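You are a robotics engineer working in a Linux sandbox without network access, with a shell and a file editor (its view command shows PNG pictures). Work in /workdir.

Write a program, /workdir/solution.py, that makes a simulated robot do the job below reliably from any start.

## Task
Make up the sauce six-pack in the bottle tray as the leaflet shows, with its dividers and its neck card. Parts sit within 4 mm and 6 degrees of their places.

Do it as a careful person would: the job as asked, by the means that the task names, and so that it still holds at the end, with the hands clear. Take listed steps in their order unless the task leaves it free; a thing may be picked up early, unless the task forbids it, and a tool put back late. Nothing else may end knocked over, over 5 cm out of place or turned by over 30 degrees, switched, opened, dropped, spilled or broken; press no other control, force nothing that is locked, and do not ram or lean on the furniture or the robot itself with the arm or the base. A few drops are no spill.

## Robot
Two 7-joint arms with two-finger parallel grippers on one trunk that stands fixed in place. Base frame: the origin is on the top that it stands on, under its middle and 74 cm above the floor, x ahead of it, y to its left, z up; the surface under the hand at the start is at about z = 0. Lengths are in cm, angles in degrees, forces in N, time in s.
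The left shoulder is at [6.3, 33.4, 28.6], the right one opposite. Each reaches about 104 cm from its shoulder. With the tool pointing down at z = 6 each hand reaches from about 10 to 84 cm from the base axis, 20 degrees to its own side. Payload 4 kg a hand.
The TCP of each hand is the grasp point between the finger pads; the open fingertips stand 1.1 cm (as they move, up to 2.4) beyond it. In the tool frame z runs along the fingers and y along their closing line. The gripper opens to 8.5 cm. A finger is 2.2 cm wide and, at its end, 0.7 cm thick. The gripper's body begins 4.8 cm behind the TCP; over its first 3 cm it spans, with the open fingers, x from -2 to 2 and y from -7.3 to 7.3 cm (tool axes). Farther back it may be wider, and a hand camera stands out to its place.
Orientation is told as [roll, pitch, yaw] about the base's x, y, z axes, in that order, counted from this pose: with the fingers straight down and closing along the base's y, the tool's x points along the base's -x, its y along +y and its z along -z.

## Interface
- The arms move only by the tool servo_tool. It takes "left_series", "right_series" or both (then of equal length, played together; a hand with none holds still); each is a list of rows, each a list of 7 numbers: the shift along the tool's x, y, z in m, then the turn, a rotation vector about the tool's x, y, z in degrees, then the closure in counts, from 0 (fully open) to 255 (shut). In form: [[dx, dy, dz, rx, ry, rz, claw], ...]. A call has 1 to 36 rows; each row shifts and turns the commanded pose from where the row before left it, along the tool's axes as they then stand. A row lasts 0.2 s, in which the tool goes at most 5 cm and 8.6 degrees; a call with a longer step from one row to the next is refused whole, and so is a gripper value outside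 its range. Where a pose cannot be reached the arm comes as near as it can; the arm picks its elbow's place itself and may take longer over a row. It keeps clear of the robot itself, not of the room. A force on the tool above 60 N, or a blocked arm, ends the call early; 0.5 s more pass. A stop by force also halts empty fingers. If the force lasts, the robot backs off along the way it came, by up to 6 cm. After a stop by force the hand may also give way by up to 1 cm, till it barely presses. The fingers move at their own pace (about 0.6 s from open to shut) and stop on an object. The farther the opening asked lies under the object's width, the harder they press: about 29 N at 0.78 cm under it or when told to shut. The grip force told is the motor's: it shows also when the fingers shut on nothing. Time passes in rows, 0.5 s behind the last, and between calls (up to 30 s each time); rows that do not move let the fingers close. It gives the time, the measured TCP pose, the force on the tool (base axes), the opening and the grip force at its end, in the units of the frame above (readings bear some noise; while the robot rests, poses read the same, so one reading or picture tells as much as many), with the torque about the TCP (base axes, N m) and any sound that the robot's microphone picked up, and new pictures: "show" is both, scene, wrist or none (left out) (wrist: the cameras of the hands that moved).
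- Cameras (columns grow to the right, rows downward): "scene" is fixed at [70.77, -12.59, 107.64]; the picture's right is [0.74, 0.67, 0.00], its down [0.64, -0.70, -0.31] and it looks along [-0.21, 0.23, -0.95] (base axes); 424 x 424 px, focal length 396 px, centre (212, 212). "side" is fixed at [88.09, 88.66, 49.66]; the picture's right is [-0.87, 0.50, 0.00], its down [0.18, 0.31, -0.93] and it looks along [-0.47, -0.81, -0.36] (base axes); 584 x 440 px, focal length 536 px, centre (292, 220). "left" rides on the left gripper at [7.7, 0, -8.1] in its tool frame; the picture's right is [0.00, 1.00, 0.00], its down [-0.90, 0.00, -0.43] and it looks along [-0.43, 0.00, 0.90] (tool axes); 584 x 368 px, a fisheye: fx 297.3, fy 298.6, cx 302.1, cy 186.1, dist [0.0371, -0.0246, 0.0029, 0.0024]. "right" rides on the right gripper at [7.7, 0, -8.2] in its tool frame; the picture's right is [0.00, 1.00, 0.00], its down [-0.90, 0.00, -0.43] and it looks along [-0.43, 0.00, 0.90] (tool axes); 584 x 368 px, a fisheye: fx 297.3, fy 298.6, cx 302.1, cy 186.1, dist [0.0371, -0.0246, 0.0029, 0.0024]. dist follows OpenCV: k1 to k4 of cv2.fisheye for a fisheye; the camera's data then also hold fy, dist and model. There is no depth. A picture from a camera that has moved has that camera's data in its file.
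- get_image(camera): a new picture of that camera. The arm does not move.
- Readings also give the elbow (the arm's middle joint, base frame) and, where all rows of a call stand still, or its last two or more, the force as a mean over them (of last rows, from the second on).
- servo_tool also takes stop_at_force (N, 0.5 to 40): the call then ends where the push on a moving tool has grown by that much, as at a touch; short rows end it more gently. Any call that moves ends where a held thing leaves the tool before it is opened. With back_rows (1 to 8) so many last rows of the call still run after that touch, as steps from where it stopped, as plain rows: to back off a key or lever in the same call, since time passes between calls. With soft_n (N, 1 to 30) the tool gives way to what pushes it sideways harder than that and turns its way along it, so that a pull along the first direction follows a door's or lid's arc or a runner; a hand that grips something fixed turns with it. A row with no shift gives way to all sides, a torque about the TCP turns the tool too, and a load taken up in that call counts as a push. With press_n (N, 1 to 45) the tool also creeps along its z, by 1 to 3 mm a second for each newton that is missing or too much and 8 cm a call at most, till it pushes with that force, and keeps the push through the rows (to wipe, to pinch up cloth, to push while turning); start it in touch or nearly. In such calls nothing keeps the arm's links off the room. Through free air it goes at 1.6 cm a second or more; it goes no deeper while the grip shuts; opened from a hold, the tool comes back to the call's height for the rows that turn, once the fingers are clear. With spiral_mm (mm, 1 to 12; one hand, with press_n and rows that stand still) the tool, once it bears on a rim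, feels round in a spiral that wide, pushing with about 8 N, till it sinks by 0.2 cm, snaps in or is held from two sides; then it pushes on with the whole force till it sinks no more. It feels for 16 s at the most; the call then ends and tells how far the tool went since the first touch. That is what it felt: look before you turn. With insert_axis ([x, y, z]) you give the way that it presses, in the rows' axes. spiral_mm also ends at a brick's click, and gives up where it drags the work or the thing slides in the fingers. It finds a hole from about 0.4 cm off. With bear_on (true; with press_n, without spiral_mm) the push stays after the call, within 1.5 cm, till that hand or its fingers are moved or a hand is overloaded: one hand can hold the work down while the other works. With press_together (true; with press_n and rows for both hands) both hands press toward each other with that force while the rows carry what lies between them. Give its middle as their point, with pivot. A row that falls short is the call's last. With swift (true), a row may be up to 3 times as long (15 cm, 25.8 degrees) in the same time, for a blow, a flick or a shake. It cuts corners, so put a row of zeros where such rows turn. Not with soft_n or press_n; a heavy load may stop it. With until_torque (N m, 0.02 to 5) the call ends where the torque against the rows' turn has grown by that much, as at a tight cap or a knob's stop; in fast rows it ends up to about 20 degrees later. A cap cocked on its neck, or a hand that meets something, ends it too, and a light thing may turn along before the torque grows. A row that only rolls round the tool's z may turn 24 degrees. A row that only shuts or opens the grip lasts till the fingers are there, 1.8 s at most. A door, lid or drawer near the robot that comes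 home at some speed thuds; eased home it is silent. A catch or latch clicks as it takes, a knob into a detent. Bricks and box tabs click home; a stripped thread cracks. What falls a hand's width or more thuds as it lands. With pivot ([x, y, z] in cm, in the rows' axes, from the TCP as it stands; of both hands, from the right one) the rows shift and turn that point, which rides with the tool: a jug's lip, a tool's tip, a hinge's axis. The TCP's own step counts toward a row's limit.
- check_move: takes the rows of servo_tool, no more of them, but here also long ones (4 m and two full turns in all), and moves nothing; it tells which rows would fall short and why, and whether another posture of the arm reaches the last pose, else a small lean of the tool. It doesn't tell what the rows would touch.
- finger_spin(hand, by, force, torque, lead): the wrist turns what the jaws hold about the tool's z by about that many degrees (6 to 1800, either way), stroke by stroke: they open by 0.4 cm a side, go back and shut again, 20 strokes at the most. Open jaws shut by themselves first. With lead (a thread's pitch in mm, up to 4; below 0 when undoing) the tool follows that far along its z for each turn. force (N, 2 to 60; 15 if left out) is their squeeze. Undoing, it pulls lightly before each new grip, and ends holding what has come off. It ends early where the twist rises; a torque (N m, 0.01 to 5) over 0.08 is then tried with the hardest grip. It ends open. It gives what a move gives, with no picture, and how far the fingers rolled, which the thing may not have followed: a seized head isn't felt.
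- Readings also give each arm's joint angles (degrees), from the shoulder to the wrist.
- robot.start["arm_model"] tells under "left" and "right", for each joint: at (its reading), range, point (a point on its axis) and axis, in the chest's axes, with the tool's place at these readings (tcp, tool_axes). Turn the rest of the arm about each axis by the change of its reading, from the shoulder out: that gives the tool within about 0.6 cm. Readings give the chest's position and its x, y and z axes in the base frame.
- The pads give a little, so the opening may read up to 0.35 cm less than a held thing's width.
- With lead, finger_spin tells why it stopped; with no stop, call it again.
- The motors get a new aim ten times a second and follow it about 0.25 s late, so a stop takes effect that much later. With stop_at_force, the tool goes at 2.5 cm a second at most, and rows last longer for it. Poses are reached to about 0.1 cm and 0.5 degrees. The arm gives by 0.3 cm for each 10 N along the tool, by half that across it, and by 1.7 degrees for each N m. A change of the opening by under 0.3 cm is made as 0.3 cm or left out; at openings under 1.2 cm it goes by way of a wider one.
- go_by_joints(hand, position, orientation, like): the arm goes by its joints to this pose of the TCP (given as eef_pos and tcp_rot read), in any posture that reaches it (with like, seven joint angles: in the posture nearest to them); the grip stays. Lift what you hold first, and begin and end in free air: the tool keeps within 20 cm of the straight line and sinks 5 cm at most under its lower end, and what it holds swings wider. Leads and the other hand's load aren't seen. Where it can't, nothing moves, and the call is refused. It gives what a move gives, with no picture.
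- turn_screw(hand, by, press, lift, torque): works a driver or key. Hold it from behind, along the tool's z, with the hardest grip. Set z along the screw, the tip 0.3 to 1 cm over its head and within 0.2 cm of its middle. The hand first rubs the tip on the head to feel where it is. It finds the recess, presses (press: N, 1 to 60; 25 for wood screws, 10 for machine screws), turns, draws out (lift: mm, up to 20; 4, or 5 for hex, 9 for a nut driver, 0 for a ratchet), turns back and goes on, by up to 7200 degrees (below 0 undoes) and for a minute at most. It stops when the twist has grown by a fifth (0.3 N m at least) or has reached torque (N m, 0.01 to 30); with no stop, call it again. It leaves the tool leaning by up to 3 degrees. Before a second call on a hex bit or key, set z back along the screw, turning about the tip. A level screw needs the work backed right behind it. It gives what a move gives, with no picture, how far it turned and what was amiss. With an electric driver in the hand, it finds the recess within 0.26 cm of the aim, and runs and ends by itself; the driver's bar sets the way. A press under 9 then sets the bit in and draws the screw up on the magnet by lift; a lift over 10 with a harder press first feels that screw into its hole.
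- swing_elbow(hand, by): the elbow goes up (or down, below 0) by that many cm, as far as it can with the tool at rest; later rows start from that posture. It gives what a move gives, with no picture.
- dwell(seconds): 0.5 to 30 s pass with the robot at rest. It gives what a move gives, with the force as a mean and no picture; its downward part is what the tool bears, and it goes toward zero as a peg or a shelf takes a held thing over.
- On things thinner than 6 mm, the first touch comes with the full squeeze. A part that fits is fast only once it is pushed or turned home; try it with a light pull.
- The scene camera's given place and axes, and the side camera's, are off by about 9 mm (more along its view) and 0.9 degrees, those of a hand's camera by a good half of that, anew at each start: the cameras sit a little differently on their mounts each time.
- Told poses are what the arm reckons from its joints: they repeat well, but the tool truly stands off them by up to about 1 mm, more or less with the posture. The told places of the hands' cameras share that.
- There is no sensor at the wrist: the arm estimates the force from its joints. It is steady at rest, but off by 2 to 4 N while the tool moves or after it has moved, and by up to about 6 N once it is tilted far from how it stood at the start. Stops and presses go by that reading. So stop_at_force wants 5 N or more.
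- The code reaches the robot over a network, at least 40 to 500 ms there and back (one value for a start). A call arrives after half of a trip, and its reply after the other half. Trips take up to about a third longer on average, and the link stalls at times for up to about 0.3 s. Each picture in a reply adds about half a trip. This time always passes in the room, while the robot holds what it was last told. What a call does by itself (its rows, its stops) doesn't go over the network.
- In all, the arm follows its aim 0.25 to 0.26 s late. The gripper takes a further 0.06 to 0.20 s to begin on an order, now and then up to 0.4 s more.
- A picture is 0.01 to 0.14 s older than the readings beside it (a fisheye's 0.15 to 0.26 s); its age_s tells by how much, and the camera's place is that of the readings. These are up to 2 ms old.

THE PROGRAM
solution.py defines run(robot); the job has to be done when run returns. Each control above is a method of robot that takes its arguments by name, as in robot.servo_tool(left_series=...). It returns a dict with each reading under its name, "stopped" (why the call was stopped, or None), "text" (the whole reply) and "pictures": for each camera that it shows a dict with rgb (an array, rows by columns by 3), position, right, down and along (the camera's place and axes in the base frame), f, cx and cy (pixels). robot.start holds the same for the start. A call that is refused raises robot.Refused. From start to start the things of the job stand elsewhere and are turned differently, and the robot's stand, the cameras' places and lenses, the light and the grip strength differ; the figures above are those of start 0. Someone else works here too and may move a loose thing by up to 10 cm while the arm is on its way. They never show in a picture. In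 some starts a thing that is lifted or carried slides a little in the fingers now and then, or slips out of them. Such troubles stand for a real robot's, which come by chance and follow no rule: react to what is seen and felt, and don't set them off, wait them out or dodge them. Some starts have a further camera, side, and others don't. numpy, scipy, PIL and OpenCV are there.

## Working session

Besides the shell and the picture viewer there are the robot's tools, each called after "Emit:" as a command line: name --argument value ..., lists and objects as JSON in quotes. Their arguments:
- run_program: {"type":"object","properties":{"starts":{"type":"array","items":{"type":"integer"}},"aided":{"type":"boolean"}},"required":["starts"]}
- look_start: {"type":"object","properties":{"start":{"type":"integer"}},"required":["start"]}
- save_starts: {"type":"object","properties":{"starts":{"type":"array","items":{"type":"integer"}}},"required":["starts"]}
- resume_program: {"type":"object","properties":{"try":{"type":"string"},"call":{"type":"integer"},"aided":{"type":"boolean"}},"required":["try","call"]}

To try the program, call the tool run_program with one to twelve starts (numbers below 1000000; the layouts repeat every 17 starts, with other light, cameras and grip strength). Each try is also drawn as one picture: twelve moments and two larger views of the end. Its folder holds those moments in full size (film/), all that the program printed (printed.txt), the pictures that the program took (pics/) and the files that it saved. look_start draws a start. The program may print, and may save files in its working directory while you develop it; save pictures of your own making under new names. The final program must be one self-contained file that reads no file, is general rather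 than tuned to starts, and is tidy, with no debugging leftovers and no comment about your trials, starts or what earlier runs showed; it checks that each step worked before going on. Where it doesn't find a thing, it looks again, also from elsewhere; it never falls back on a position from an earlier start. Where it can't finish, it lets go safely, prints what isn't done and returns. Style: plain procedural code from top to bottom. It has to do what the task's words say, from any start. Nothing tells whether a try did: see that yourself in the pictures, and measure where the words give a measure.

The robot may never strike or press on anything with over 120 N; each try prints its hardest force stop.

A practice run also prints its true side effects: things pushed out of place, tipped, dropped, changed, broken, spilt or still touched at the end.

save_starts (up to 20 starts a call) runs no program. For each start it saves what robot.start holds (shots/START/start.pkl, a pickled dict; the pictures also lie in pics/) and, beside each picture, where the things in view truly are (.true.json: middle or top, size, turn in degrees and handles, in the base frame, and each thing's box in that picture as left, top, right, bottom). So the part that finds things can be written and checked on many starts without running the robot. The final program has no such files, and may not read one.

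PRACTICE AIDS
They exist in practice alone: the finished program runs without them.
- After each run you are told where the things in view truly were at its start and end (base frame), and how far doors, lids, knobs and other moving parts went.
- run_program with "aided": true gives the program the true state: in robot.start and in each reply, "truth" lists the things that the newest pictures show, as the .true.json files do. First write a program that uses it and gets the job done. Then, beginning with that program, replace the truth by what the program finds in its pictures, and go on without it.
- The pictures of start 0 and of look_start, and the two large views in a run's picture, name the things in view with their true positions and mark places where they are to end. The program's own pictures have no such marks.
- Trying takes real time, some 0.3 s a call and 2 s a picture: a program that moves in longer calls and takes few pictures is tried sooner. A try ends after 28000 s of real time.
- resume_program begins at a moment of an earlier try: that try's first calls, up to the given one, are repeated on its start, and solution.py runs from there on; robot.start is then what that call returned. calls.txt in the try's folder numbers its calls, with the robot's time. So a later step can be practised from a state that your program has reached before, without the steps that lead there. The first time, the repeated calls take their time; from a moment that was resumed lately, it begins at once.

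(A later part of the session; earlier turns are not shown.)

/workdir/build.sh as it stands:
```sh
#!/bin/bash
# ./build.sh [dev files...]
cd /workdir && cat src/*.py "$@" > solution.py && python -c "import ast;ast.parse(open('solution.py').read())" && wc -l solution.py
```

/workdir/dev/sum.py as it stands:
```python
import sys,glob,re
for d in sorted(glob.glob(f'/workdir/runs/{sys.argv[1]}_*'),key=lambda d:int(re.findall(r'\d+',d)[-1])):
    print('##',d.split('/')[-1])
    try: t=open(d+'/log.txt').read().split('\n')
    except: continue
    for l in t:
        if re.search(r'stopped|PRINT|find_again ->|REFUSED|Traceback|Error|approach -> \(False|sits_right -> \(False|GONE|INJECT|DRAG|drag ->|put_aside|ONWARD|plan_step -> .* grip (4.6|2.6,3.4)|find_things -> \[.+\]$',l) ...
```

Emit:
run_program --starts '[500,501,502,503,504,505,506,507,508,509,510,511]'

```text
start 500: the program ran to its end; ended at 547 s after 309 calls; force stops 0; side effects: none; picture: runs/026_start500/film.png
truly, at the start (base frame, cm): long divider middle [29.0, 50.0, 3.5], turned -90.0 degrees; short divider middle [21.0, 50.0, 3.5], turned -90.0 degrees; short divider middle [25.0, 50.0, 3.5], turned -90.0 degrees; red sauce bottle middle [5.7, 11.7, 6.5], turned 135.0 degrees; red sauce bottle middle [31.7, 21.6, 6.5], turned 45.0 degrees; green sauce bottle middle [15.4, -18.1, 6.5], turned -172.0 degrees; green sauce bottle middle [6.4, 23.7, 6.5], turned 54.0 degrees; yellow sauce bottle middle [32.7, 6.2, 6.5], turned 60.0 degrees; yellow sauce bottle middle [23.1, 5.8, 6.5], turned -71.0 degrees; neck card middle [5.9, 54.8, 3.2], turned 84.0 degrees; six-pack leaflet middle [47.7, 34.9, 13.3], turned -90.0 degrees; bottle tray middle [20.0, 25.0, 2.6],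 turned -90.0 degrees
truly, at the end (base frame, cm): short divider middle [20.0, 27.5, 3.2], turned 180.0 degrees; short divider middle [20.1, 22.3, 3.2], turned 180.0 degrees; red sauce bottle middle [22.7, 19.7, 6.7], turned 104.0 degrees; red sauce bottle middle [17.3, 30.1, 6.7], turned 41.0 degrees; green sauce bottle middle [17.4, 25.0, 6.7], turned 156.0 degrees; green sauce bottle middle [22.6, 25.0, 6.7], turned 114.0 degrees; yellow sauce bottle middle [17.3, 19.6, 6.7], turned 64.0 degrees; yellow sauce bottle middle [22.7, 30.2, 6.7], turned -100.0 degrees; neck card middle [20.0, 24.9, 12.5], turned -90.0 degrees
Trouble: the yellow bottle is not in the hand.
Trouble: the neck card is not in the hand.
The six-pack is made up.
t 547.3 calls 309 cpu 35 MB 254

start 501: the program ran to its end; ended at 422 s after 236 calls; force stops 0; side effects: none; picture: runs/026_start501/film.png
truly, at the start (base frame, cm): long divider middle [31.0, -40.0, 3.5], turned 90.0 degrees; short divider middle [39.0, -40.0, 3.5], turned 90.0 degrees; short divider middle [35.0, -40.0, 3.5], turned 90.0 degrees; red sauce bottle middle [56.2, -18.7, 6.5], turned 3.0 degrees; red sauce bottle middle [45.5, 13.7, 6.5], turned 108.0 degrees; green sauce bottle middle [26.6, 24.0, 6.5], turned 4.0 degrees; green sauce bottle middle [36.4, 9.6, 6.5], turned -162.0 degrees; yellow sauce bottle middle [50.9, -3.4, 6.5], turned -47.0 degrees; yellow sauce bottle middle [48.5, 30.6, 6.5], turned -54.0 degrees; neck card middle [49.2, -47.6, 3.2], turned -107.0 degrees; bottle tray middle [40.0, -15.0, 2.6], turned 90.0 degrees; six-pack leaflet middle [20.1, -3.9, 13.3], turned 91.0 degrees
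truly, at the end (base frame, cm): long divider middle [40.0, -15.1, 3.2], turned 90.0 degrees; short divider middle [40.0, -12.4, 3.2], turned 180.0 degrees; short divider middle [39.9, -17.7, 3.2], turned 180.0 degrees; red sauce bottle middle [37.5, -9.7, 6.7], turned 32.0 degrees; red sauce bottle middle [42.7, -20.3, 6.7], turned 80.0 degrees; green sauce bottle middle [42.6, -15.0, 6.7], turned -27.0 degrees; green sauce bottle middle [37.3, -15.0, 6.7], turned -159.0 degrees; yellow sauce bottle middle [37.3, -20.2, 6.7], turned -44.0 degrees; yellow sauce bottle middle [42.7, -9.6, 6.7], turned -143.0 degrees; neck card middle [40.0, -15.0, 12.5], turned -90.0 degrees
The six-pack is made up.
t 422.0 calls 236 cpu 33 MB 254

start 502: the program ran to its end; ended at 230 s after 95 calls; force stops 0; side effects: none; picture: runs/026_start502/film.png
truly, at the start (base frame, cm): long divider middle [55.9, 43.1, 3.5], turned -135.0 degrees; short divider middle [50.2, 48.8, 3.5], turned -135.0 degrees; short divider middle [53.0, 46.0, 3.5], turned -135.0 degrees; red sauce bottle middle [3.9, 21.4, 6.5], turned -69.0 degrees; red sauce bottle middle [43.3, 29.2, 6.5], turned -117.0 degrees; green sauce bottle middle [27.5, 18.2, 6.5], turned 56.0 degrees; green sauce bottle middle [17.4, 18.9, 6.5], turned -143.0 degrees; yellow sauce bottle middle [13.4, 0.2, 6.5], turned 88.0 degrees; yellow sauce bottle middle [3.7, 9.3, 6.5], turned 41.0 degrees; neck card middle [22.8, 44.5, 3.2], turned -118.0 degrees; six-pack leaflet middle [49.0, 7.8, 13.3], turned -136.0 degrees; bottle tray middle [31.8, 31.8, 2.6], turned -135.0 degrees
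truly, at the end (base frame, cm): long divider middle [54.5, 44.6, 3.8], turned -135.0 degrees; short divider middle [50.2, 48.8, 3.5], turned -135.0 degrees; short divider middle [52.8, 46.1, 3.5], turned -135.0 degrees; red sauce bottle middle [3.9, 21.4, 6.5], turned -69.0 degrees; red sauce bottle middle [43.3, 29.2, 6.5], turned -117.0 degrees; green sauce bottle middle [27.5, 18.2, 6.5], turned 56.0 degrees; green sauce bottle middle [17.4, 18.9, 6.5], turned -143.0 degrees; yellow sauce bottle middle [13.4, 0.2, 6.5], turned 88.0 degrees; yellow sauce bottle middle [3.7, 9.3, 6.5], turned 41.0 degrees; neck card middle [22.8, 44.5, 3.2], turned -118.0 degrees
Trouble: the long divider is not in the hand.
Trouble: no arm can bring the long divider to its place.
Trouble: no arm can bring the long divider to its place.
Trouble: no arm can bring the long divider to its place.
Not in place: long divider, short divider, short divider, green bottle, green bottle, red bottle, red bottle, yellow bottle, yellow bottle, neck card.
t 230.3 calls 95 cpu 27 MB 255

start 503: the program ran to its end; ended at 542 s after 306 calls; force stops 0; side effects: none; picture: runs/026_start503/film.png
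truly, at the start (base frame, cm): long divider middle [29.0, 50.0, 3.5], turned -90.0 degrees; short divider middle [21.0, 50.0, 3.5], turned -90.0 degrees; short divider middle [25.0, 50.0, 3.5], turned -90.0 degrees; red sauce bottle middle [4.7, 14.9, 6.5], turned 84.0 degrees; red sauce bottle middle [24.3, -9.4, 6.5], turned 41.0 degrees; green sauce bottle middle [8.7, 3.1, 6.5], turned 164.0 degrees; green sauce bottle middle [26.3, 7.2, 6.5], turned 10.0 degrees; yellow sauce bottle middle [33.1, 31.3, 6.5], turned -19.0 degrees; yellow sauce bottle middle [45.0, 0.8, 6.5], turned -14.0 degrees; neck card middle [7.8, 47.2, 3.2], turned 175.0 degrees; six-pack leaflet middle [49.4, 35.9, 13.3], turned -87.0 degrees; bottle tray middle [20.0, 25.0, 2.6], turned -90.0 degrees
truly, at the end (base frame, cm): long divider middle [19.9, 25.1, 3.2], turned 90.0 degrees; short divider middle [20.0, 27.7, 3.2], turned 180.0 degrees; short divider middle [19.8, 22.4, 3.2], turned 180.0 degrees; red sauce bottle middle [17.3, 30.3, 6.7], turned 54.0 degrees; red sauce bottle middle [22.6, 19.7, 6.7], turned 67.0 degrees; green sauce bottle middle [22.6, 25.0, 6.7], turned 138.0 degrees; green sauce bottle middle [17.4, 25.1, 6.7], turned 73.0 degrees; yellow sauce bottle middle [22.6, 30.4, 6.7], turned -15.0 degrees; yellow sauce bottle middle [17.3, 19.7, 6.7], turned 13.0 degrees; neck card middle [20.0, 25.0, 12.5], turned 90.0 degrees
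The six-pack is made up.
t 541.8 calls 306 cpu 33 MB 254

start 504: the program ran to its end; ended at 498 s after 239 calls; force stops 0; side effects: none; picture: runs/026_start504/film.png
truly, at the start (base frame, cm): long divider middle [14.9, 13.4, 3.5], turned 45.0 degrees; short divider middle [20.5, 7.8, 3.5], turned 45.0 degrees; short divider middle [17.7, 10.6, 3.5], turned 45.0 degrees; red sauce bottle middle [51.7, 30.9, 6.5], turned 114.0 degrees; red sauce bottle middle [55.8, 42.4, 6.5], turned -168.0 degrees; green sauce bottle middle [63.6, 57.8, 6.5], turned 117.0 degrees; green sauce bottle middle [44.0, 15.4, 6.5], turned -177.0 degrees; yellow sauce bottle middle [39.3, 44.3, 6.5], turned 11.0 degrees; yellow sauce bottle middle [69.6, 31.2, 6.5], turned 105.0 degrees; neck card middle [37.3, 2.5, 3.2], turned 143.0 degrees; six-pack leaflet middle [26.3, 53.3, 13.3], turned 44.0 degrees; bottle tray middle [38.9, 24.7, 2.6], turned 45.0 degrees
truly, at the end (base frame, cm): long divider middle [38.8, 24.8, 3.2], turned 45.0 degrees; short divider middle [40.7, 26.7, 3.2], turned -45.0 degrees; short divider middle [37.0, 22.9, 3.2], turned -45.0 degrees; red sauce bottle middle [40.8, 30.4, 6.7], turned 138.0 degrees; red sauce bottle middle [37.1, 19.1, 6.7], turned 176.0 degrees; green sauce bottle middle [40.8, 23.0, 6.7], turned 131.0 degrees; green sauce bottle middle [37.0, 26.5, 6.7], turned -160.0 degrees; yellow sauce bottle middle [33.3, 23.0, 6.7], turned -3.0 degrees; yellow sauce bottle middle [44.6, 26.7, 6.7], turned 147.0 degrees; neck card middle [38.9, 24.8, 12.5], turned -135.0 degrees
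The six-pack is made up.
t 497.8 calls 239 cpu 30 MB 254

start 505: the program ran to its end; ended at 766 s after 396 calls; force stops 0; side effects: none; picture: runs/026_start505/film.png
truly, at the start (base frame, cm): long divider middle [29.0, 50.0, 3.5], turned -90.0 degrees; short divider middle [21.0, 50.0, 3.5], turned -90.0 degrees; short divider middle [25.0, 50.0, 3.5], turned -90.0 degrees; red sauce bottle middle [21.9, -15.3, 6.5], turned -149.0 degrees; red sauce bottle middle [12.8, 4.2, 6.5], turned 54.0 degrees; green sauce bottle middle [41.8, -14.2, 6.5], turned -142.0 degrees; green sauce bottle middle [7.5, 13.3, 6.5], turned 108.0 degrees; yellow sauce bottle middle [2.6, -20.7, 6.5], turned -178.0 degrees; yellow sauce bottle middle [28.5, -6.2, 6.5], turned 97.0 degrees; neck card middle [9.0, 62.4, 3.2], turned 61.0 degrees; six-pack leaflet middle [51.5, 24.5, 13.3], turned -106.0 degrees; bottle tray middle [20.0, 25.0, 2.6], turned -90.0 degrees
truly, at the end (base frame, cm): long divider middle [19.9, 24.9, 3.2], turned 90.0 degrees; short divider middle [19.9, 27.5, 3.2], turned -180.0 degrees; short divider middle [19.9, 22.2, 3.2], turned 180.0 degrees; red sauce bottle middle [22.7, 19.7, 6.7], turned -178.0 degrees; red sauce bottle middle [17.3, 30.3, 6.7], turned 24.0 degrees; green sauce bottle middle [22.6, 25.1, 6.7], turned 168.0 degrees; green sauce bottle middle [17.3, 25.0, 6.7], turned -106.0 degrees; yellow sauce bottle middle [22.7, 30.4, 6.7], turned 39.0 degrees; yellow sauce bottle middle [17.3, 19.8, 6.7], turned 161.0 degrees; neck card middle [19.9, 25.0, 12.5], turned -90.0 degrees
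Trouble: the left arm did not arrive (stopped (left hand): the held thing left the tool; the commanded pose is now the measured one).
Trouble: the right arm did not arrive (stopped (right hand): the held thing left the tool; the commanded pose is now the measured one).
The six-pack is made up.
t 766.1 calls 396 cpu 89 MB 255

start 506: the program ran to its end; ended at 726 s after 360 calls; force stops 0; side effects: none; picture: runs/026_start506/film.png
truly, at the start (base frame, cm): long divider middle [7.8, -14.9, 3.5], turned 45.0 degrees; short divider middle [13.4, -20.5, 3.5], turned 45.0 degrees; short divider middle [10.6, -17.7, 3.5], turned 45.0 degrees; red sauce bottle middle [44.6, 9.4, 6.5], turned -114.0 degrees; red sauce bottle middle [60.6, 8.0, 6.5], turned 27.0 degrees; green sauce bottle middle [53.7, 2.2, 6.5], turned -159.0 degrees; green sauce bottle middle [40.4, -16.3, 6.5], turned -85.0 degrees; yellow sauce bottle middle [51.1, -11.1, 6.5], turned 1.0 degrees; yellow sauce bottle middle [61.9, 21.4, 6.5], turned -145.0 degrees; neck card middle [27.0, -32.5, 3.2], turned -130.0 degrees; six-pack leaflet middle [19.5, 19.5, 13.3], turned 45.0 degrees; bottle tray middle [31.8, -3.5, 2.6], turned 45.0 degrees
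truly, at the end (base frame, cm): long divider middle [31.8, -3.6, 3.2], turned 45.0 degrees; short divider middle [29.8, -5.4, 3.2], turned -45.0 degrees; short divider middle [33.6, -1.7, 3.2], turned 135.0 degrees; red sauce bottle middle [33.7, 2.1, 6.7], turned -130.0 degrees; red sauce bottle middle [29.9, -9.1, 6.7], turned 66.0 degrees; green sauce bottle middle [30.0, -1.7, 6.7], turned 173.0 degrees; green sauce bottle middle [33.7, -5.4, 6.7], turned -66.0 degrees; yellow sauce bottle middle [26.2, -5.3, 6.7], turned 18.0 degrees; yellow sauce bottle middle [37.5, -1.7, 6.7], turned -157.0 degrees; neck card middle [31.9, -3.5, 12.5], turned -135.0 degrees
Trouble: the short divider is not in the hand.
Trouble: the red bottle is not in the hand.
Trouble: the left arm did not arrive (stopped (left hand): the held thing left the tool; the commanded pose is now the measured one).
Trouble: the yellow bottle is not in the hand.
The six-pack is made up.
t 726.2 calls 360 cpu 57 MB 254

start 507: the program ran to its end; ended at 506 s after 268 calls; force stops 0; side effects: none; picture: runs/026_start507/film.png
truly, at the start (base frame, cm): long divider middle [11.0, 0.0, 3.5], turned 90.0 degrees; short divider middle [19.0, 0.0, 3.5], turned 90.0 degrees; short divider middle [15.0, 0.0, 3.5], turned 90.0 degrees; red sauce bottle middle [18.6, 41.1, 6.5], turned -23.0 degrees; red sauce bottle middle [9.8, 20.6, 6.5], turned -121.0 degrees; green sauce bottle middle [-5.2, 56.7, 6.5], turned 102.0 degrees; green sauce bottle middle [34.7, 27.3, 6.5], turned -62.0 degrees; yellow sauce bottle middle [5.0, 53.8, 6.5], turned 81.0 degrees; yellow sauce bottle middle [16.0, 67.7, 6.5], turned -120.0 degrees; neck card middle [30.4, 2.8, 3.2],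 turned -14.0 degrees; bottle tray middle [20.0, 25.0, 2.6], turned 90.0 degrees
truly, at the end (base frame, cm): long divider middle [19.9, 25.0, 3.2], turned -90.0 degrees; short divider middle [19.8, 22.3, 3.2], turned -180.0 degrees; short divider middle [19.9, 27.7, 3.2], turned 0.0 degrees; red sauce bottle middle [22.7, 19.8, 6.7], turned -22.0 degrees; red sauce bottle middle [17.3, 30.4, 6.7], turned -127.0 degrees; green sauce bottle middle [22.6, 25.0, 6.7], turned 68.0 degrees; green sauce bottle middle [17.3, 25.0, 6.7], turned -38.0 degrees; yellow sauce bottle middle [22.6, 30.3, 6.7], turned 48.0 degrees; yellow sauce bottle middle [17.3, 19.6, 6.7], turned 174.0 degrees; neck card middle [20.0, 25.0, 12.5], turned 90.0 degrees
The six-pack is made up.
t 505.8 calls 268 cpu 34 MB 252

start 508: the program ran to its end; ended at 453 s after 240 calls; force stops 0; side effects: none; picture: runs/026_start508/film.png
truly, at the start (base frame, cm): long divider middle [29.0, 50.0, 3.5], turned -90.0 degrees; short divider middle [21.0, 50.0, 3.5], turned -90.0 degrees; short divider middle [25.0, 50.0, 3.5], turned -90.0 degrees; red sauce bottle middle [17.3, -1.0, 6.5], turned 74.0 degrees; red sauce bottle middle [20.3, 8.8, 6.5], turned -90.0 degrees; green sauce bottle middle [27.3, 7.3, 6.5], turned 88.0 degrees; green sauce bottle middle [8.8, 14.3, 6.5], turned 78.0 degrees; yellow sauce bottle middle [35.1, 0.0, 6.5], turned -32.0 degrees; yellow sauce bottle middle [20.4, -9.9, 6.5], turned 20.0 degrees; neck card middle [8.7, 47.9, 3.2], turned 96.0 degrees; six-pack leaflet middle [46.9, 32.8, 13.3], turned -94.0 degrees; bottle tray middle [20.0, 25.0, 2.6], turned -90.0 degrees
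truly, at the end (base frame, cm): long divider middle [20.0, 24.9, 3.2], turned 90.0 degrees; short divider middle [20.0, 27.5, 3.2], turned -180.0 degrees; short divider middle [20.0, 22.3, 3.2], turned -180.0 degrees; red sauce bottle middle [22.7, 19.6, 6.7], turned 42.0 degrees; red sauce bottle middle [17.4, 30.3, 6.7], turned -125.0 degrees; green sauce bottle middle [17.3, 24.9, 6.7], turned 56.0 degrees; green sauce bottle middle [22.5, 25.0, 6.7], turned 104.0 degrees; yellow sauce bottle middle [17.3, 19.6, 6.7], turned -6.0 degrees; yellow sauce bottle middle [22.7, 30.3, 6.7], turned -13.0 degrees; neck card middle [19.9, 25.0, 12.5], turned -90.0 degrees
The six-pack is made up.
t 452.6 calls 240 cpu 31 MB 255

start 509: the program ran to its end; ended at 603 s after 284 calls; force stops 0; side effects: none; picture: runs/026_start509/film.png
truly, at the start (base frame, cm): long divider middle [29.0, 50.0, 3.5], turned -90.0 degrees; short divider middle [21.0, 50.0, 3.5], turned -90.0 degrees; short divider middle [25.0, 50.0, 3.5], turned -90.0 degrees; red sauce bottle middle [34.5, 2.1, 6.5], turned -74.0 degrees; red sauce bottle middle [16.3, 7.9, 6.5], turned -44.0 degrees; green sauce bottle middle [21.3, -14.9, 6.5], turned 36.0 degrees; green sauce bottle middle [27.0, 2.0, 6.5], turned 104.0 degrees; yellow sauce bottle middle [31.6, 20.7, 6.5], turned -118.0 degrees; yellow sauce bottle middle [22.0, -6.3, 6.5], turned -95.0 degrees; neck card middle [9.6, 49.7, 3.2], turned -77.0 degrees; six-pack leaflet middle [49.0, 30.9, 13.3], turned -84.0 degrees; bottle tray middle [20.0, 25.0, 2.6], turned -90.0 degrees
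truly, at the end (base frame, cm): long divider middle [19.9, 25.0, 3.2], turned 90.0 degrees; short divider middle [19.9, 27.7, 3.2], turned -180.0 degrees; short divider middle [20.0, 22.4, 3.2], turned -180.0 degrees; red sauce bottle middle [17.3, 30.4, 6.7], turned -79.0 degrees; red sauce bottle middle [22.6, 19.7, 6.7], turned -82.0 degrees; green sauce bottle middle [22.7, 25.0, 6.7], turned 27.0 degrees; green sauce bottle middle [17.3, 25.1, 6.7], turned 77.0 degrees; yellow sauce bottle middle [17.3, 19.7, 6.7], turned -118.0 degrees; yellow sauce bottle middle [22.6, 30.5, 6.7], turned -1.0 degrees; neck card middle [19.9, 25.1, 12.5], turned 90.0 degrees
Trouble: the red bottle is not in the hand.
The six-pack is made up.
t 603.2 calls 284 cpu 41 MB 256

start 510: the program ran to its end; ended at 625 s after 342 calls; force stops 0; side effects: none; picture: runs/026_start510/film.png
truly, at the start (base frame, cm): long divider middle [31.0, -20.0, 3.5], turned 90.0 degrees; short divider middle [39.0, -20.0, 3.5], turned 90.0 degrees; short divider middle [35.0, -20.0, 3.5], turned 90.0 degrees; red sauce bottle middle [41.4, 20.8, 6.5], turned -20.0 degrees; red sauce bottle middle [58.2, 26.0, 6.5], turned -12.0 degrees; green sauce bottle middle [26.8, 43.4, 6.5], turned -167.0 degrees; green sauce bottle middle [33.4, 29.6, 6.5], turned 26.0 degrees; yellow sauce bottle middle [56.0, -2.1, 6.5], turned 148.0 degrees; yellow sauce bottle middle [48.3, 37.5, 6.5], turned -34.0 degrees; neck card middle [52.5, -20.0, 3.2], turned -161.0 degrees; bottle tray middle [40.0, 5.0, 2.6], turned 90.0 degrees; six-pack leaflet middle [18.2, 1.0, 13.3], turned 92.0 degrees
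truly, at the end (base frame, cm): long divider middle [40.0, 4.9, 3.2], turned 90.0 degrees; short divider middle [40.0, 2.3, 3.2], turned 180.0 degrees; short divider middle [39.9, 7.6, 3.2], turned -180.0 degrees; red sauce bottle middle [37.3, 10.4, 6.7], turned -16.0 degrees; red sauce bottle middle [42.7, -0.3, 6.7], turned -37.0 degrees; green sauce bottle middle [42.7, 5.0, 6.7], turned 76.0 degrees; green sauce bottle middle [37.3, 5.0, 6.7], turned 54.0 degrees; yellow sauce bottle middle [37.3, -0.4, 6.7], turned 116.0 degrees; yellow sauce bottle middle [42.7, 10.5, 6.7], turned -41.0 degrees; neck card middle [40.0, 5.0, 12.6], turned -90.0 degrees
Trouble: the green bottle is not in the hand.
Trouble: the neck card is not in the hand.
Trouble: the neck card is not in the hand.
The six-pack is made up.
t 625.3 calls 342 cpu 41 MB 257

start 511: the program ran to its end; ended at 466 s after 234 calls; force stops 0; side effects: none; picture: runs/026_start511/film.png
truly, at the start (base frame, cm): long divider middle [21.9, -0.7, 3.5], turned 45.0 degrees; short divider middle [27.6, -6.4, 3.5], turned 45.0 degrees; short divider middle [24.7, -3.5, 3.5], turned 45.0 degrees; red sauce bottle middle [63.6, 48.1, 6.5], turned -82.0 degrees; red sauce bottle middle [52.7, 1.5, 6.5], turned -107.0 degrees; green sauce bottle middle [53.1, 29.5, 6.5], turned 155.0 degrees; green sauce bottle middle [62.0, 18.8, 6.5], turned -171.0 degrees; yellow sauce bottle middle [69.4, 9.1, 6.5], turned -23.0 degrees; yellow sauce bottle middle [71.3, 21.3, 6.5], turned -3.0 degrees; neck card middle [34.5, -15.8, 3.2], turned 132.0 degrees; six-pack leaflet middle [23.0, 24.2, 13.3], turned 41.0 degrees; bottle tray middle [46.0, 10.6, 2.6], turned 45.0 degrees
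truly, at the end (base frame, cm): long divider middle [45.9, 10.6, 3.2], turned 45.0 degrees; short divider middle [47.7, 12.6, 3.2], turned -45.0 degrees; short divider middle [44.0, 8.7, 3.2], turned -45.0 degrees; red sauce bottle middle [44.0, 4.9, 6.7], turned -124.0 degrees; red sauce bottle middle [47.8, 16.3, 6.7], turned -86.0 degrees; green sauce bottle middle [44.1, 12.5, 6.7], turned 111.0 degrees; green sauce bottle middle [47.8, 8.7, 6.7], turned 175.0 degrees; yellow sauce bottle middle [51.6, 12.5, 6.7], turned -7.0 degrees; yellow sauce bottle middle [40.3, 8.6, 6.7], turned -12.0 degrees; neck card middle [45.9, 10.6, 12.5], turned -135.0 degrees
The six-pack is made up.
t 465.9 calls 234 cpu 30 MB 254
```

```bash
cd /workdir && python dev/sum.py 026 170 | head -80; cut -c1-230 runs/026_start502/log.txt | grep -v '    fitted' | tail -50
```

```text
## 026_start500
   [ 352.5 c197]   stopped servo_tool stopped in row 4 (right hand): the held thing left the tool
   [ 353.8 c197] PRINT Trouble: the yellow bottle is not in the hand.
   [ 376.0 c213] find_again -> yellow at [23.29  5.59  6.45] yaw -0.5 lean 0 (2.3s)
   [ 474.5 c269]   stopped servo_tool stopped in row 4 (left hand): the held thing left the tool
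   [ 475.7 c269] PRINT Trouble: the neck card is not in the hand.
   [ 500.9 c284] find_again -> card at [ 6.11 54.68  3.2 ] yaw 83.7 lean 0 (2.1s)
   [ 547.3 c309] PRINT The six-pack is made up.
## 026_start501
   [ 422.0 c236] PRINT The six-pack is made up.
## 026_start502
   [ 138.9 c53]   stopped servo_tool stopped in row 4 (left hand): the held thing left the tool
   [ 140.6 c53] PRINT Trouble: the long divider is not in the hand.
   [ 165.4 c68] find_again -> long at [54.43 44.59  3.81] yaw -134.9 lean 50 (4.7s)
   [ 165.4 c68] PRINT Trouble: no arm can bring the long divider to its place.
   [ 192.0 c80] find_again -> long at [54.42 44.58  3.79] yaw -134.9 lean 50 (4.6s)
   [ 192.0 c80] PRINT Trouble: no arm can bring the long divider to its place.
   [ 218.1 c92] find_again -> long at [54.43 44.59  3.8 ] yaw -135.0 lean 50 (4.6s)
   [ 218.1 c92] PRINT Trouble: no arm can bring the long divider to its place.
   [ 230.3 c95] PRINT Not in place: long divider, short divider, short divider, green bottle, green bottle, red bottle, red bottle, yellow bottle, yellow bottle, neck card.
## 026_start503
   [ 131.9 c57]   stopped servo_tool stopped in row 3 (left hand): the force on the tool changed by as much as was asked; the commanded pose now lies on the row's line, as f
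   [ 136.8 c60]   stopped servo_tool stopped in row 1 (left hand): the force on the tool changed by as much as was asked; the commanded pose now lies on the row's line, as f
   [ 139.8 c63]   stopped servo_tool stopped in row 1 (left hand): the force on the tool changed by as much as was asked; the commanded pose now lies on the row's line, as f
   [ 156.6 c75] approach -> (False, 'short at [25.2  50.16  3.5 ] yaw 87.7 lean 0') (0.7s)
   [ 175.2 c92]   stopped servo_tool stopped in row 2 (left hand): the force on the tool changed by as much as was asked; the commanded pose now lies on the row's line, as f
   [ 178.7 c95]   stopped servo_tool stopped in row 1 (left hand): the force on the tool changed by as much as was asked; the commanded pose now lies on the row's line, as f
   [ 181.5 c98]   stopped servo_tool stopped in row 3 (left hand): the force on the tool changed by as much as was asked; the commanded pose now lies on the row's line, as f
   [ 263.6 c146] REFUSED go_by_joints it found no way there; nothing moved
   [ 541.8 c306] PRINT The six-pack is made up.
## 026_start504
   [ 497.8 c239] PRINT The six-pack is made up.
## 026_start505
   [ 214.4 c113]   stopped go_by_joints stopped (left hand): the held thing left the tool
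   [ 215.1 c113] PRINT Trouble: the left arm did not arrive (stopped (left hand): the held thing left the tool).
   [ 234.8 c129] find_again -> green at [ 0.78 21.54  2.3 ] yaw -28.2 lean 90 (3.8s)
   [ 234.8 c129] plan_step -> left cost 16.3 grip 4.6,7.0 lean 45 to [25.  5.  0.] lean 0 | green at [ 0.78 21.54  2.3 ] yaw -28.2 lean 90 (25.9s)
   [ 358.6 c179]   stopped go_by_joints stopped (right hand): the held thing left the tool
   [ 360.4 c179] PRINT Trouble: the right arm did not arrive (stopped (right hand): the held thing left the tool).
   [ 389.6 c194] find_again -> green at [46.4  0.5  2.3] yaw -139.1 lean 90 (3.0s)
   [ 389.6 c194] plan_step -> right cost 19.3 grip 4.6,7.0 lean 115 to [ 38.55 -10.01   2.3 ] lean 90 | green at [46.4  0.5  2.3] yaw -139.1 lean 90 (11.0s)
   [ 435.7 c213] plan_step -> right cost 10.2 grip 4.6,7.0 lean 45 to [ 45. -10.   0.] lean 0 | green at [ 45.  -10.    2.3] yaw -179.9 lean 90 (6.2s)
   [ 766.1 c396] PRINT The six-pack is made up.
## 026_start506
   [ 216.4 c94]   stopped servo_tool stopped in row 4 (left hand): the held thing left the tool
   [ 217.9 c94] PRINT Trouble: the short divider is not in the hand.
   [ 248.0 c110] find_again -> short at [ 11.02 -17.71   3.5 ] yaw 45.0 lean 0 (5.7s)
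   [ 355.1 c172]   stopped servo_tool stopped in row 4 (left hand): the held thing left the tool
   [ 356.7 c172] PRINT Trouble: the red bottle is not in the hand.
   [ 380.0 c187] find_again -> red at [44.71  8.78  6.45] yaw 0.2 lean 0 (3.1s)
   [ 425.5 c213]   stopped go_by_joints stopped (left hand): the held thing left the tool
   [ 427.4 c213] PRINT Trouble: the left arm did not arrive (stopped (left hand): the held thing left the tool).
   [ 452.6 c228] find_again -> red at [58.7  -7.08  2.3 ] yaw 131.6 lean 90 (2.5s)
   [ 452.6 c228] plan_step -> right cost 10.8 grip 4.6,7.0 lean 45 to [50. 10.  0.] lean 0 | red at [58.7  -7.08  2.3 ] yaw 131.6 lean 90 (7.4s)
   [ 605.8 c299]   stopped servo_tool stopped in row 4 (left hand): the held thing left the tool
   [ 607.4 c299] PRINT Trouble: the yellow bottle is not in the hand.
   [ 633.2 c314] find_again -> yellow at [61.89 21.21  6.45] yaw -2.7 lean 0 (2.2s)
   [ 726.2 c360] PRINT The six-pack is made up.
## 026_start507
   [ 505.8 c268] PRINT The six-pack is made up.
## 026_start508
   [ 452.6 c240] PRINT The six-pack is made up.
## 026_start509
   [ 185.5 c76]   stopped servo_tool stopped in row 3 (left hand): the force on the tool changed by as much as was asked; the commanded pose now lies on the row's line, as f
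   [ 366.1 c164]   stopped servo_tool stopped in row 4 (right hand): the held thing left the tool
   [ 367.6 c164] PRINT Trouble: the red bottle is not in the hand.
   [ 393.2 c179] find_again -> red at [15.97  8.09  6.45] yaw -1.8 lean 0 (2.9s)
   [ 603.2 c284] PRINT The six-pack is made up.
## 026_start510
   [ 243.7 c125]   stopped servo_tool stopped in row 4 (left hand): the held thing left the tool
   [ 245.0 c125] PRINT Trouble: the green bottle is not in the hand.
   [ 265.8 c140] find_again -> green at [27.22 43.5   6.45] yaw -3.9 lean 0 (2.9s)
   [ 486.4 c275] PRINT Trouble: the neck card is not in the hand.
   [ 519.3 c290] find_again -> card at [ 51.97 -27.17   3.2 ] yaw 20.5 lean 0 (2.0s)
   [ 544.5 c302]   stopped servo_tool stopped in row 4 (right hand): the held thing left the tool
   [ 546.0 c302] PRINT Trouble: the neck card is not in the hand.
   [ 576.6 c317] find_again -> card at [ 51.79 -27.21   3.2 ] yaw -159.5 lean 0 (2.4s)
   [ 625.3 c342] PRINT The six-pack is made up.
## 026_start511
   [ 465.9 c234] PRINT The six-pack is made up.
[  35.7 c17] find_things -> []
      tray at [31.73 31.92  2.6 ] yaw 45.0 lean 0
      leaflet at [48.97  7.89 13.29] yaw -136.0 lean 0
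      card at [22.72 44.65  3.2 ] yaw 62.3 lean 0
      green at [17.32 19.    6.45] yaw 1.8 lean 0
      green at [27.46 18.28  6.45] yaw 1.8 lean 0
      red at [ 3.88 21.41  6.45] yaw 2.5 lean 0
      red at [43.33 29.29  6.45] yaw -0.1 lean 0
      yellow at [3.66 9.35 6.45] yaw 2.2 lean 0
      yellow at [13.32  0.21  6.45] yaw 2.3 lean 0
      rack at [53.08 46.13  1.  ] yaw 45.2 lean 0
      long at [55.87 43.28  3.5 ] yaw 44.9 lean 0
      short at [53.03 46.1   3.5 ] yaw 45.3 lean 0
      short at [50.2  48.94  3.5 ] yaw 45.1 lean 0 (8.1s)
[ 121.1 c41] survey -> ('tray at [31.8  31.81  2.6 ] yaw 45.0 lean 0', {'scene': array([-0.21, -0.05, -0.66,  0.11, -0.54,  0.15]), 'right': array([-0.21,  0.13, -1.06, -0.52, -0.12,  0.04]), 'left': array([-0.37, -0.09, -0.38,  0
[ 121.1 c41] plan_step ======== long
[ 121.1 c41] plan_step -> left cost 1.9 grip 0.3,2.6 lean 0 to [31.8  31.81  0.3 ] lean 0 | long at [55.87 43.28  3.5 ] yaw 44.9 lean 0 (0.3s)
[ 123.9 c42] set_grip -> ('left', 2.6, 2.56) (0.0s)
[ 132.7 c49] approach -> (True, 'long at [55.84 43.09  3.5 ] yaw 45.0 lean 0') (0.6s)
[ 138.9 c52] set_grip -> ('left', 0, 0.28) (0.0s)
[ 138.9 c53]   stopped servo_tool stopped in row 4 (left hand): the held thing left the tool; the commanded pose is now the measured one
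[ 140.6 c53] take TROUBLE the long divider is not in the hand
[ 140.6 c53] PRINT Trouble: the long divider is not in the hand.
[ 140.6 c53] free_hands 
[ 143.0 c55] set_grip -> ('left', 2.6, 2.6) (0.0s)
[ 146.1 c58] find_again long LOST at [55.87 43.09 11.01] yaw 44.9 lean 0
[ 165.4 c68] locate -> (True, [24, 25, 26, 27, 28, 29]) (2.5s)
[ 165.4 c68] find_again -> long at [54.43 44.59  3.81] yaw -134.9 lean 50 (4.7s)
[ 165.4 c68] plan_step ======== long
[ 165.4 c68] plan_step TROUBLE no arm can bring the long divider to its place
[ 165.4 c68] PRINT Trouble: no arm can bring the long divider to its place.
[ 173.6 c70] find_again long LOST at [54.43 44.59  3.81] yaw -134.9 lean 50
[ 192.0 c80] locate -> (True, [30, 31, 32, 33, 34, 35]) (2.4s)
[ 192.0 c80] find_again -> long at [54.42 44.58  3.79] yaw -134.9 lean 50 (4.6s)
[ 192.0 c80] plan_step ======== long
[ 192.0 c80] plan_step TROUBLE no arm can bring the long divider to its place
[ 192.0 c80] PRINT Trouble: no arm can bring the long divider to its place.
[ 200.1 c82] find_again long LOST at [54.42 44.58  3.79] yaw -134.9 lean 50
[ 218.1 c92] locate -> (True, [36, 37, 38, 39, 40, 41]) (2.3s)
[ 218.1 c92] find_again -> long at [54.43 44.59  3.8 ] yaw -135.0 lean 50 (4.6s)
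[ 218.1 c92] plan_step ======== long
[ 218.1 c92] plan_step TROUBLE no arm can bring the long divider to its place
[ 218.1 c92] PRINT Trouble: no arm can bring the long divider to its place.
[ 230.3 c95] PRINT Not in place: long divider, short divider, short divider, green bottle, green bottle, red bottle, red bottle, yellow bottle, yellow bottle, neck card.
```

View /workdir/runs/026_start502/film.png

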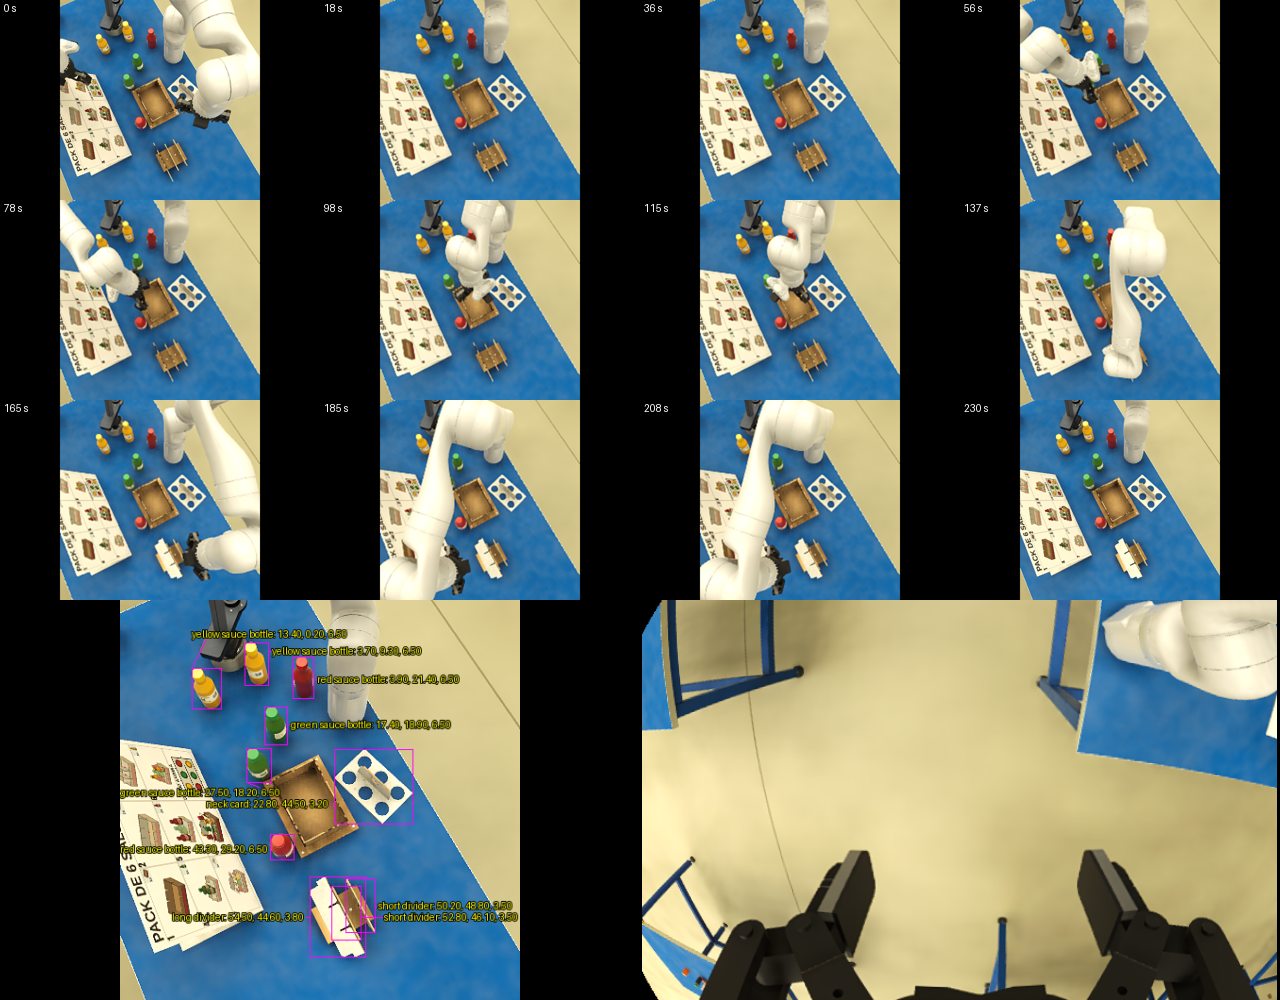

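```bash
cd /workdir && cat dev/lib.py dev/sim.py tmp/f.py tmp/i.py dev/resume.py dev/x1.py dev/ed.py
```

```text
import sys,pickle,glob,time
sys.path.insert(0,'/workdir/dev')
from mont import mont
from PIL import Image
for f in sorted(glob.glob('/workdir/src/*.py')): exec(compile(open(f).read(),f,'exec'))
exec(open('/workdir/dev/truthjob.py').read())
def show(ims,cols,scale=1.0,name='tmp/m.png'): Image.fromarray(mont(ims,cols,scale)).save(name)
def draw(view,things,reach=4,S=2):
    im=cv2.resize(view['rgb'],None,fx=S,fy=S,interpolation=cv2.INTER_CUBIC)
    for t in things:
        m,_,_=sightings(view,t,reach);P=seen_points(view,t)
        for uv,e in zip(project(view,carry(t['pose'],P)),m):
            c=(255,0,255) if np.isnan(e) else (0,255,0) if abs(e)<1 else (255,128,0)
            cv2.circle(im,tuple(np.rint((uv+.5)*S-.5).astype(int).tolist()),1,c,-1)
    return im
_st=pickle.load(open('/workdir/shots/0/start.pkl','rb'));ARMS={h:arm_model(_st,h) for h in HANDS}
def logview(l,M):
    balls=np.concatenate([arm_balls(ARMS[h],np.radians(l['r'][h+'_joint angles']))[:(-4 if h==l['cam'] else None)] for h in HANDS])
    return make_view(l['pic'],M[l['cam']],balls)
PAL=np.array([(0,0,0),(0,0,255),(140,80,20),(255,255,255),(0,200,0),(255,0,0),(255,255,0)],np.uint8)
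np.set_printoptions(precision=2,suppress=True,linewidth=180)
def calibrated(L):
    first=[l['tag'] for l in L].index('grip')
    ls=L[:first]+[l for l in L[first:] if l['tag']=='tray']
    M={c:np.zeros(6) for c in('left','right','scene')}
    V=[logview(l,M) for l in ls]
    tray=[t for l in L for t in things_from(l['truth']) if t['kind']=='tray'][0];T0=tray['pose']
    fit(V,[tray],[ON_TABLE],(14,8,4,2,2),list(M.values()))
    return M,tray,T0
def toolof(l):
    return tool_pose({'reading':l['r']},l['cam'])
def load(run):
    return sum(stream(f'/workdir/runs/{run}/log.pkl'),[])
def stream(p):
    f=open(p,'rb')
    while True:
        try: yield pickle.load(f)
        except (EOFError,pickle.UnpicklingError): return
def V(l,mount=None): return make_view(l['pic'],l['mount'] if mount is None else mount,robot_balls({'arms':ARMS,'reading':l['r']},l['cam']))
def img(l): return np.asarray(l['pic']['rgb'])

def seen_points(view,t):
    P,_=outline(view,t['kind'],t['pose']);local=carry(inv(camera_pose(view))@t['pose'],P)
    seen=(local[:,2]>1)&(norm(local)<sample(view['depth'],pixels(view,local))+.5)
    if t['kind'] in COLOURS: seen&=P[:,2]>BOTTLE_SHOULDER
    return P[seen]
def old(things): return [{'kind':t['kind'],'pose':t['pose'],'lost':t.get('lost',t.get('state')=='lost')} for t in things]
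def job_at(L,n):
    l=L[n];job=new_job(None,{**_st,**l['r']});job['things']=old(l['things']);job['held']={};job['busy']=l['cam'] if l['cam'] in HANDS else 'left'
    job['edge']=table_edge_in([V(x) for x in L[:11]])
    for k in ('tray','rack'): job[k]=[t for t in job['things'] if t['kind']==k][0]
    return job
def err(thing,truth):
    c=centre_of(thing);ts=sorted([t for t in truth if kind_of(t['name'])==thing['kind']],key=lambda t:norm(c-t['centre']))
    return f"{thing['kind']} {c} lean {lean_of(thing['pose']):.0f}"+(f" err {c-ts[0]['centre']} tilt {ts[0]['tilt']}" if ts else '')
def state_at(run,call):
    S={k:v for d in stream(f'/workdir/runs/{run}/states.pkl') for k,v in d.items()};L=load(run)
    job=S[call][0];l=[l for l in L if l['call']<=call][-1]
    job['reading']={**_st,**l['r']};job['robot']=None;job.setdefault('drags',6)
    return job,L
exec(open('/workdir/dev/lib.py').read())
import json
def layout(n):
    tr={}
    for f in glob.glob(f'/workdir/shots/{n}/pics/*.true.json'):
        j=json.load(open(f))
        for t in (j['things'] if isinstance(j,dict) else j): tr[t['name'],tuple(np.round(t['centre']))]=t
    st=pickle.load(open(f'/workdir/shots/{n}/start.pkl','rb'))
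    job=new_job(None,dict(st));job['things']=things_from(list(tr.values()));job['held']={};job['busy']='left';job['mounts']={};job['drags']=10
    for k in ('tray','rack'): job[k]=[t for t in job['things'] if t['kind']==k][0]
    job['edge']=EDGES[n]
    for h in HANDS: job['reading'][h+'_joint angles']=np.degrees(rest_posture(job,h))
    return job
EDGES={n:np.array([(-5,-45,0),(70,-45,0),(70,85,0),(-5,85,0)],float) for n in range(17)}
def apply(job,plan):
    s=''
    if not plan['put']:
        plan['part']['pose']=dragged(job,plan['part'],plan['shift']);job['drags']-=1
        return f"{plan['hand'][0]}DRAG{plan['shift'][:2].round(0)}"
    while plan:
        h=plan['hand'];job['busy']=h
        job['reading'][h+'_joint angles']=np.degrees(plan['put']['q']);job['reading'][other_hand(h)+'_joint angles']=np.degrees(rest_posture(job,other_hand(h)))
        plan['part']['pose']=plan['place']
        fin=any(sits_at(plan['part'],*st) for st in places(job))
        s+=f"{h[0]}{plan['cost']:.0f}({plan['grip']['width']},{plan['grip']['around']})"+('' if fin else '>' if plan['onward'] else '_' if lean_of(plan['place'])>45 else '^')
        plan=plan['onward']
    return s

def fall(job,part,rng,spread=9):
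    """drop somewhere between its place and the tray"""
    kind=part['kind']
    for _ in range(2000):
        a,b=centre_of(part),centre_of(job['tray'])
        p=a+(b-a)*rng.choice([0,rng.uniform()])+rng.normal(0,spread,3);yaw=rng.uniform(0,360)
        if kind=='card':
            T=frame(p[0],p[1],0,yaw)@(frame(z=0.15)@frame(0,0,0,roll=0) if rng.uniform()<0 else frame(z=4.0,roll=128.8))
        else: T=frame(p[0],p[1])@lying(kind,yaw)
        pts=carry(T,np.concatenate([outline_points(kind),np.concatenate(SHAPES[kind])]))
        sol=solids_except(job,part)+job['fixed']+[solid(job['tray']['pose'],(-8,8),(-5,5),(0,5))]
        if distance_to(sol,pts,table=False).min()>0.1 and inside_edge(job['edge'],pts).min()>1:
            part['pose']=T;return

def topview(job,part,S=8,half=25):
    c=centre_of(part);xs=np.arange(-half,half,1/S);G=np.stack(np.meshgrid(c[0]+xs,c[1]-xs),-1)
    im=np.zeros((len(xs),len(xs),3),np.uint8)
    for z,col in ((0.3,60),(1.5,100),(4,150),(8,200),(14,255)):
        P=np.dstack([G,np.full(G.shape[:2],z)]);im[distance_to(solids_except(job,part)+job['fixed'],P,table=False)<0.05]=col
    pts=carry(part['pose'],np.concatenate(SHAPES[part['kind']]))
    cv2.polylines(im,[cv2.convexHull((np.c_[pts[:,0]-c[0]+half,half-(pts[:,1]-c[1])]*S).astype(np.int32))],True,(255,0,0),2)
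    return im
def case(seed,kinds):
    rng=np.random.default_rng(seed);n=seed%17;job=layout(n)
    k=rng.choice([i for i,(kind,_) in enumerate(STEPS) if kind in kinds])
    for kind,place in places(job)[:k]:
        [p for p in loose_parts(job) if p['kind']==kind][0]['pose']=place
    kind,place=places(job)[k];part=[p for p in loose_parts(job) if p['kind']==kind][0]
    fall(job,part,rng,9 if kind in COLOURS else 5)
    return job,part
exec(open('dev/sim.py').read())
kinds=sys.argv[1].split(',')
for seed in (eval(sys.argv[2])):
    rng=np.random.default_rng(seed);n=seed%17;job=layout(n)
    if len(job['things'])<13: continue
    k=rng.choice([i for i,(kind,_) in enumerate(STEPS) if kind in kinds])
    for kind,place in places(job)[:k]:
        [p for p in loose_parts(job) if p['kind']==kind][0]['pose']=place
    kind,place=places(job)[k];part=[p for p in loose_parts(job) if p['kind']==kind][0]
    fall(job,part,rng,9 if kind in COLOURS else 5);c=centre_of(part);out=[];t0=time.process_time();ok=False
    try:
        for _ in range(12):
            ok=not any(p is part for p in loose_parts(job))
            if ok: break
            out.append(apply(job,plan_step(job,*open_steps(job)[0])))
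    except Trouble as e: out.append(str(e))
    print('OK ' if ok else 'BAD',seed,kind,c[:2].round(0),' '.join(out),f'{time.process_time()-t0:.0f}s',flush=True)
exec(open('dev/lib.py').read())
ims=[]
for spec in sys.argv[1:]:
    run,calls=spec.split(':');L=load(run);calls=eval(calls)
    for c in calls:
        l=min(L,key=lambda l:abs(l['call']-c));im=cv2.resize(img(l),(584,368)) if l['cam'] not in HANDS else img(l).copy()
        cv2.putText(im,f"{run[-3:]} c{l['call']} {l['cam']} {l['tag']}",(4,16),0,.55,(255,0,255),2);ims.append(im)
show(ims,3)


# ================================================================ practice only: go on from a logged state
def _stream(p):
    f=open(p,'rb')
    while True:
        try: yield pickle.load(f)
        except (EOFError,pickle.UnpicklingError): return
def _job_from(robot,run,call):
    job={k:v for d in _stream(f'/workdir/runs/{run}/states.pkl') for k,v in d.items()}[call][0]
    job['robot']=robot;job['reading']=robot.start;_N[0]=call;_J['job']=job
    job['reading']=robot.dwell(seconds=0.5)
    return job
def _steps(job,left):
    for _ in range(40):
        try:
            if work_on(job) or (len(open_steps(job))<=left and not any(t['lost'] for t in job['things'])): return
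        except Trouble as e: print('Trouble',e)
def _run(robot):
    job=_job_from(robot,'022_start409',77 if robot.start['t']<200 else 111 if robot.start['t']<250 else 161)
    if robot.start['t']>250: make_up(job)
    else: _steps(job,6)
    withdraw(job); print([k for k,_ in open_steps(job)],job['tray']['lost'])
def edit(p,*pairs):
    p='/workdir/'+p;s=open(p).read()
    for a,b in pairs:
        assert s.count(a)==1,(p,s.count(a),a)
        s=s.replace(a,b)
    open(p,'w').write(s)
def between(p,a,b,new):
    p='/workdir/'+p;s=open(p).read();i=s.index(a);j=s.index(b,i)
    open(p,'w').write(s[:i]+new+s[j:])
```

```bash
cd /workdir && ./build.sh >/dev/null; OMP_NUM_THREADS=1 python tmp/i.py '026_start502:[58,59,60,61,62,63,64,65,66,67,68]'
```

```text
(no output)
```

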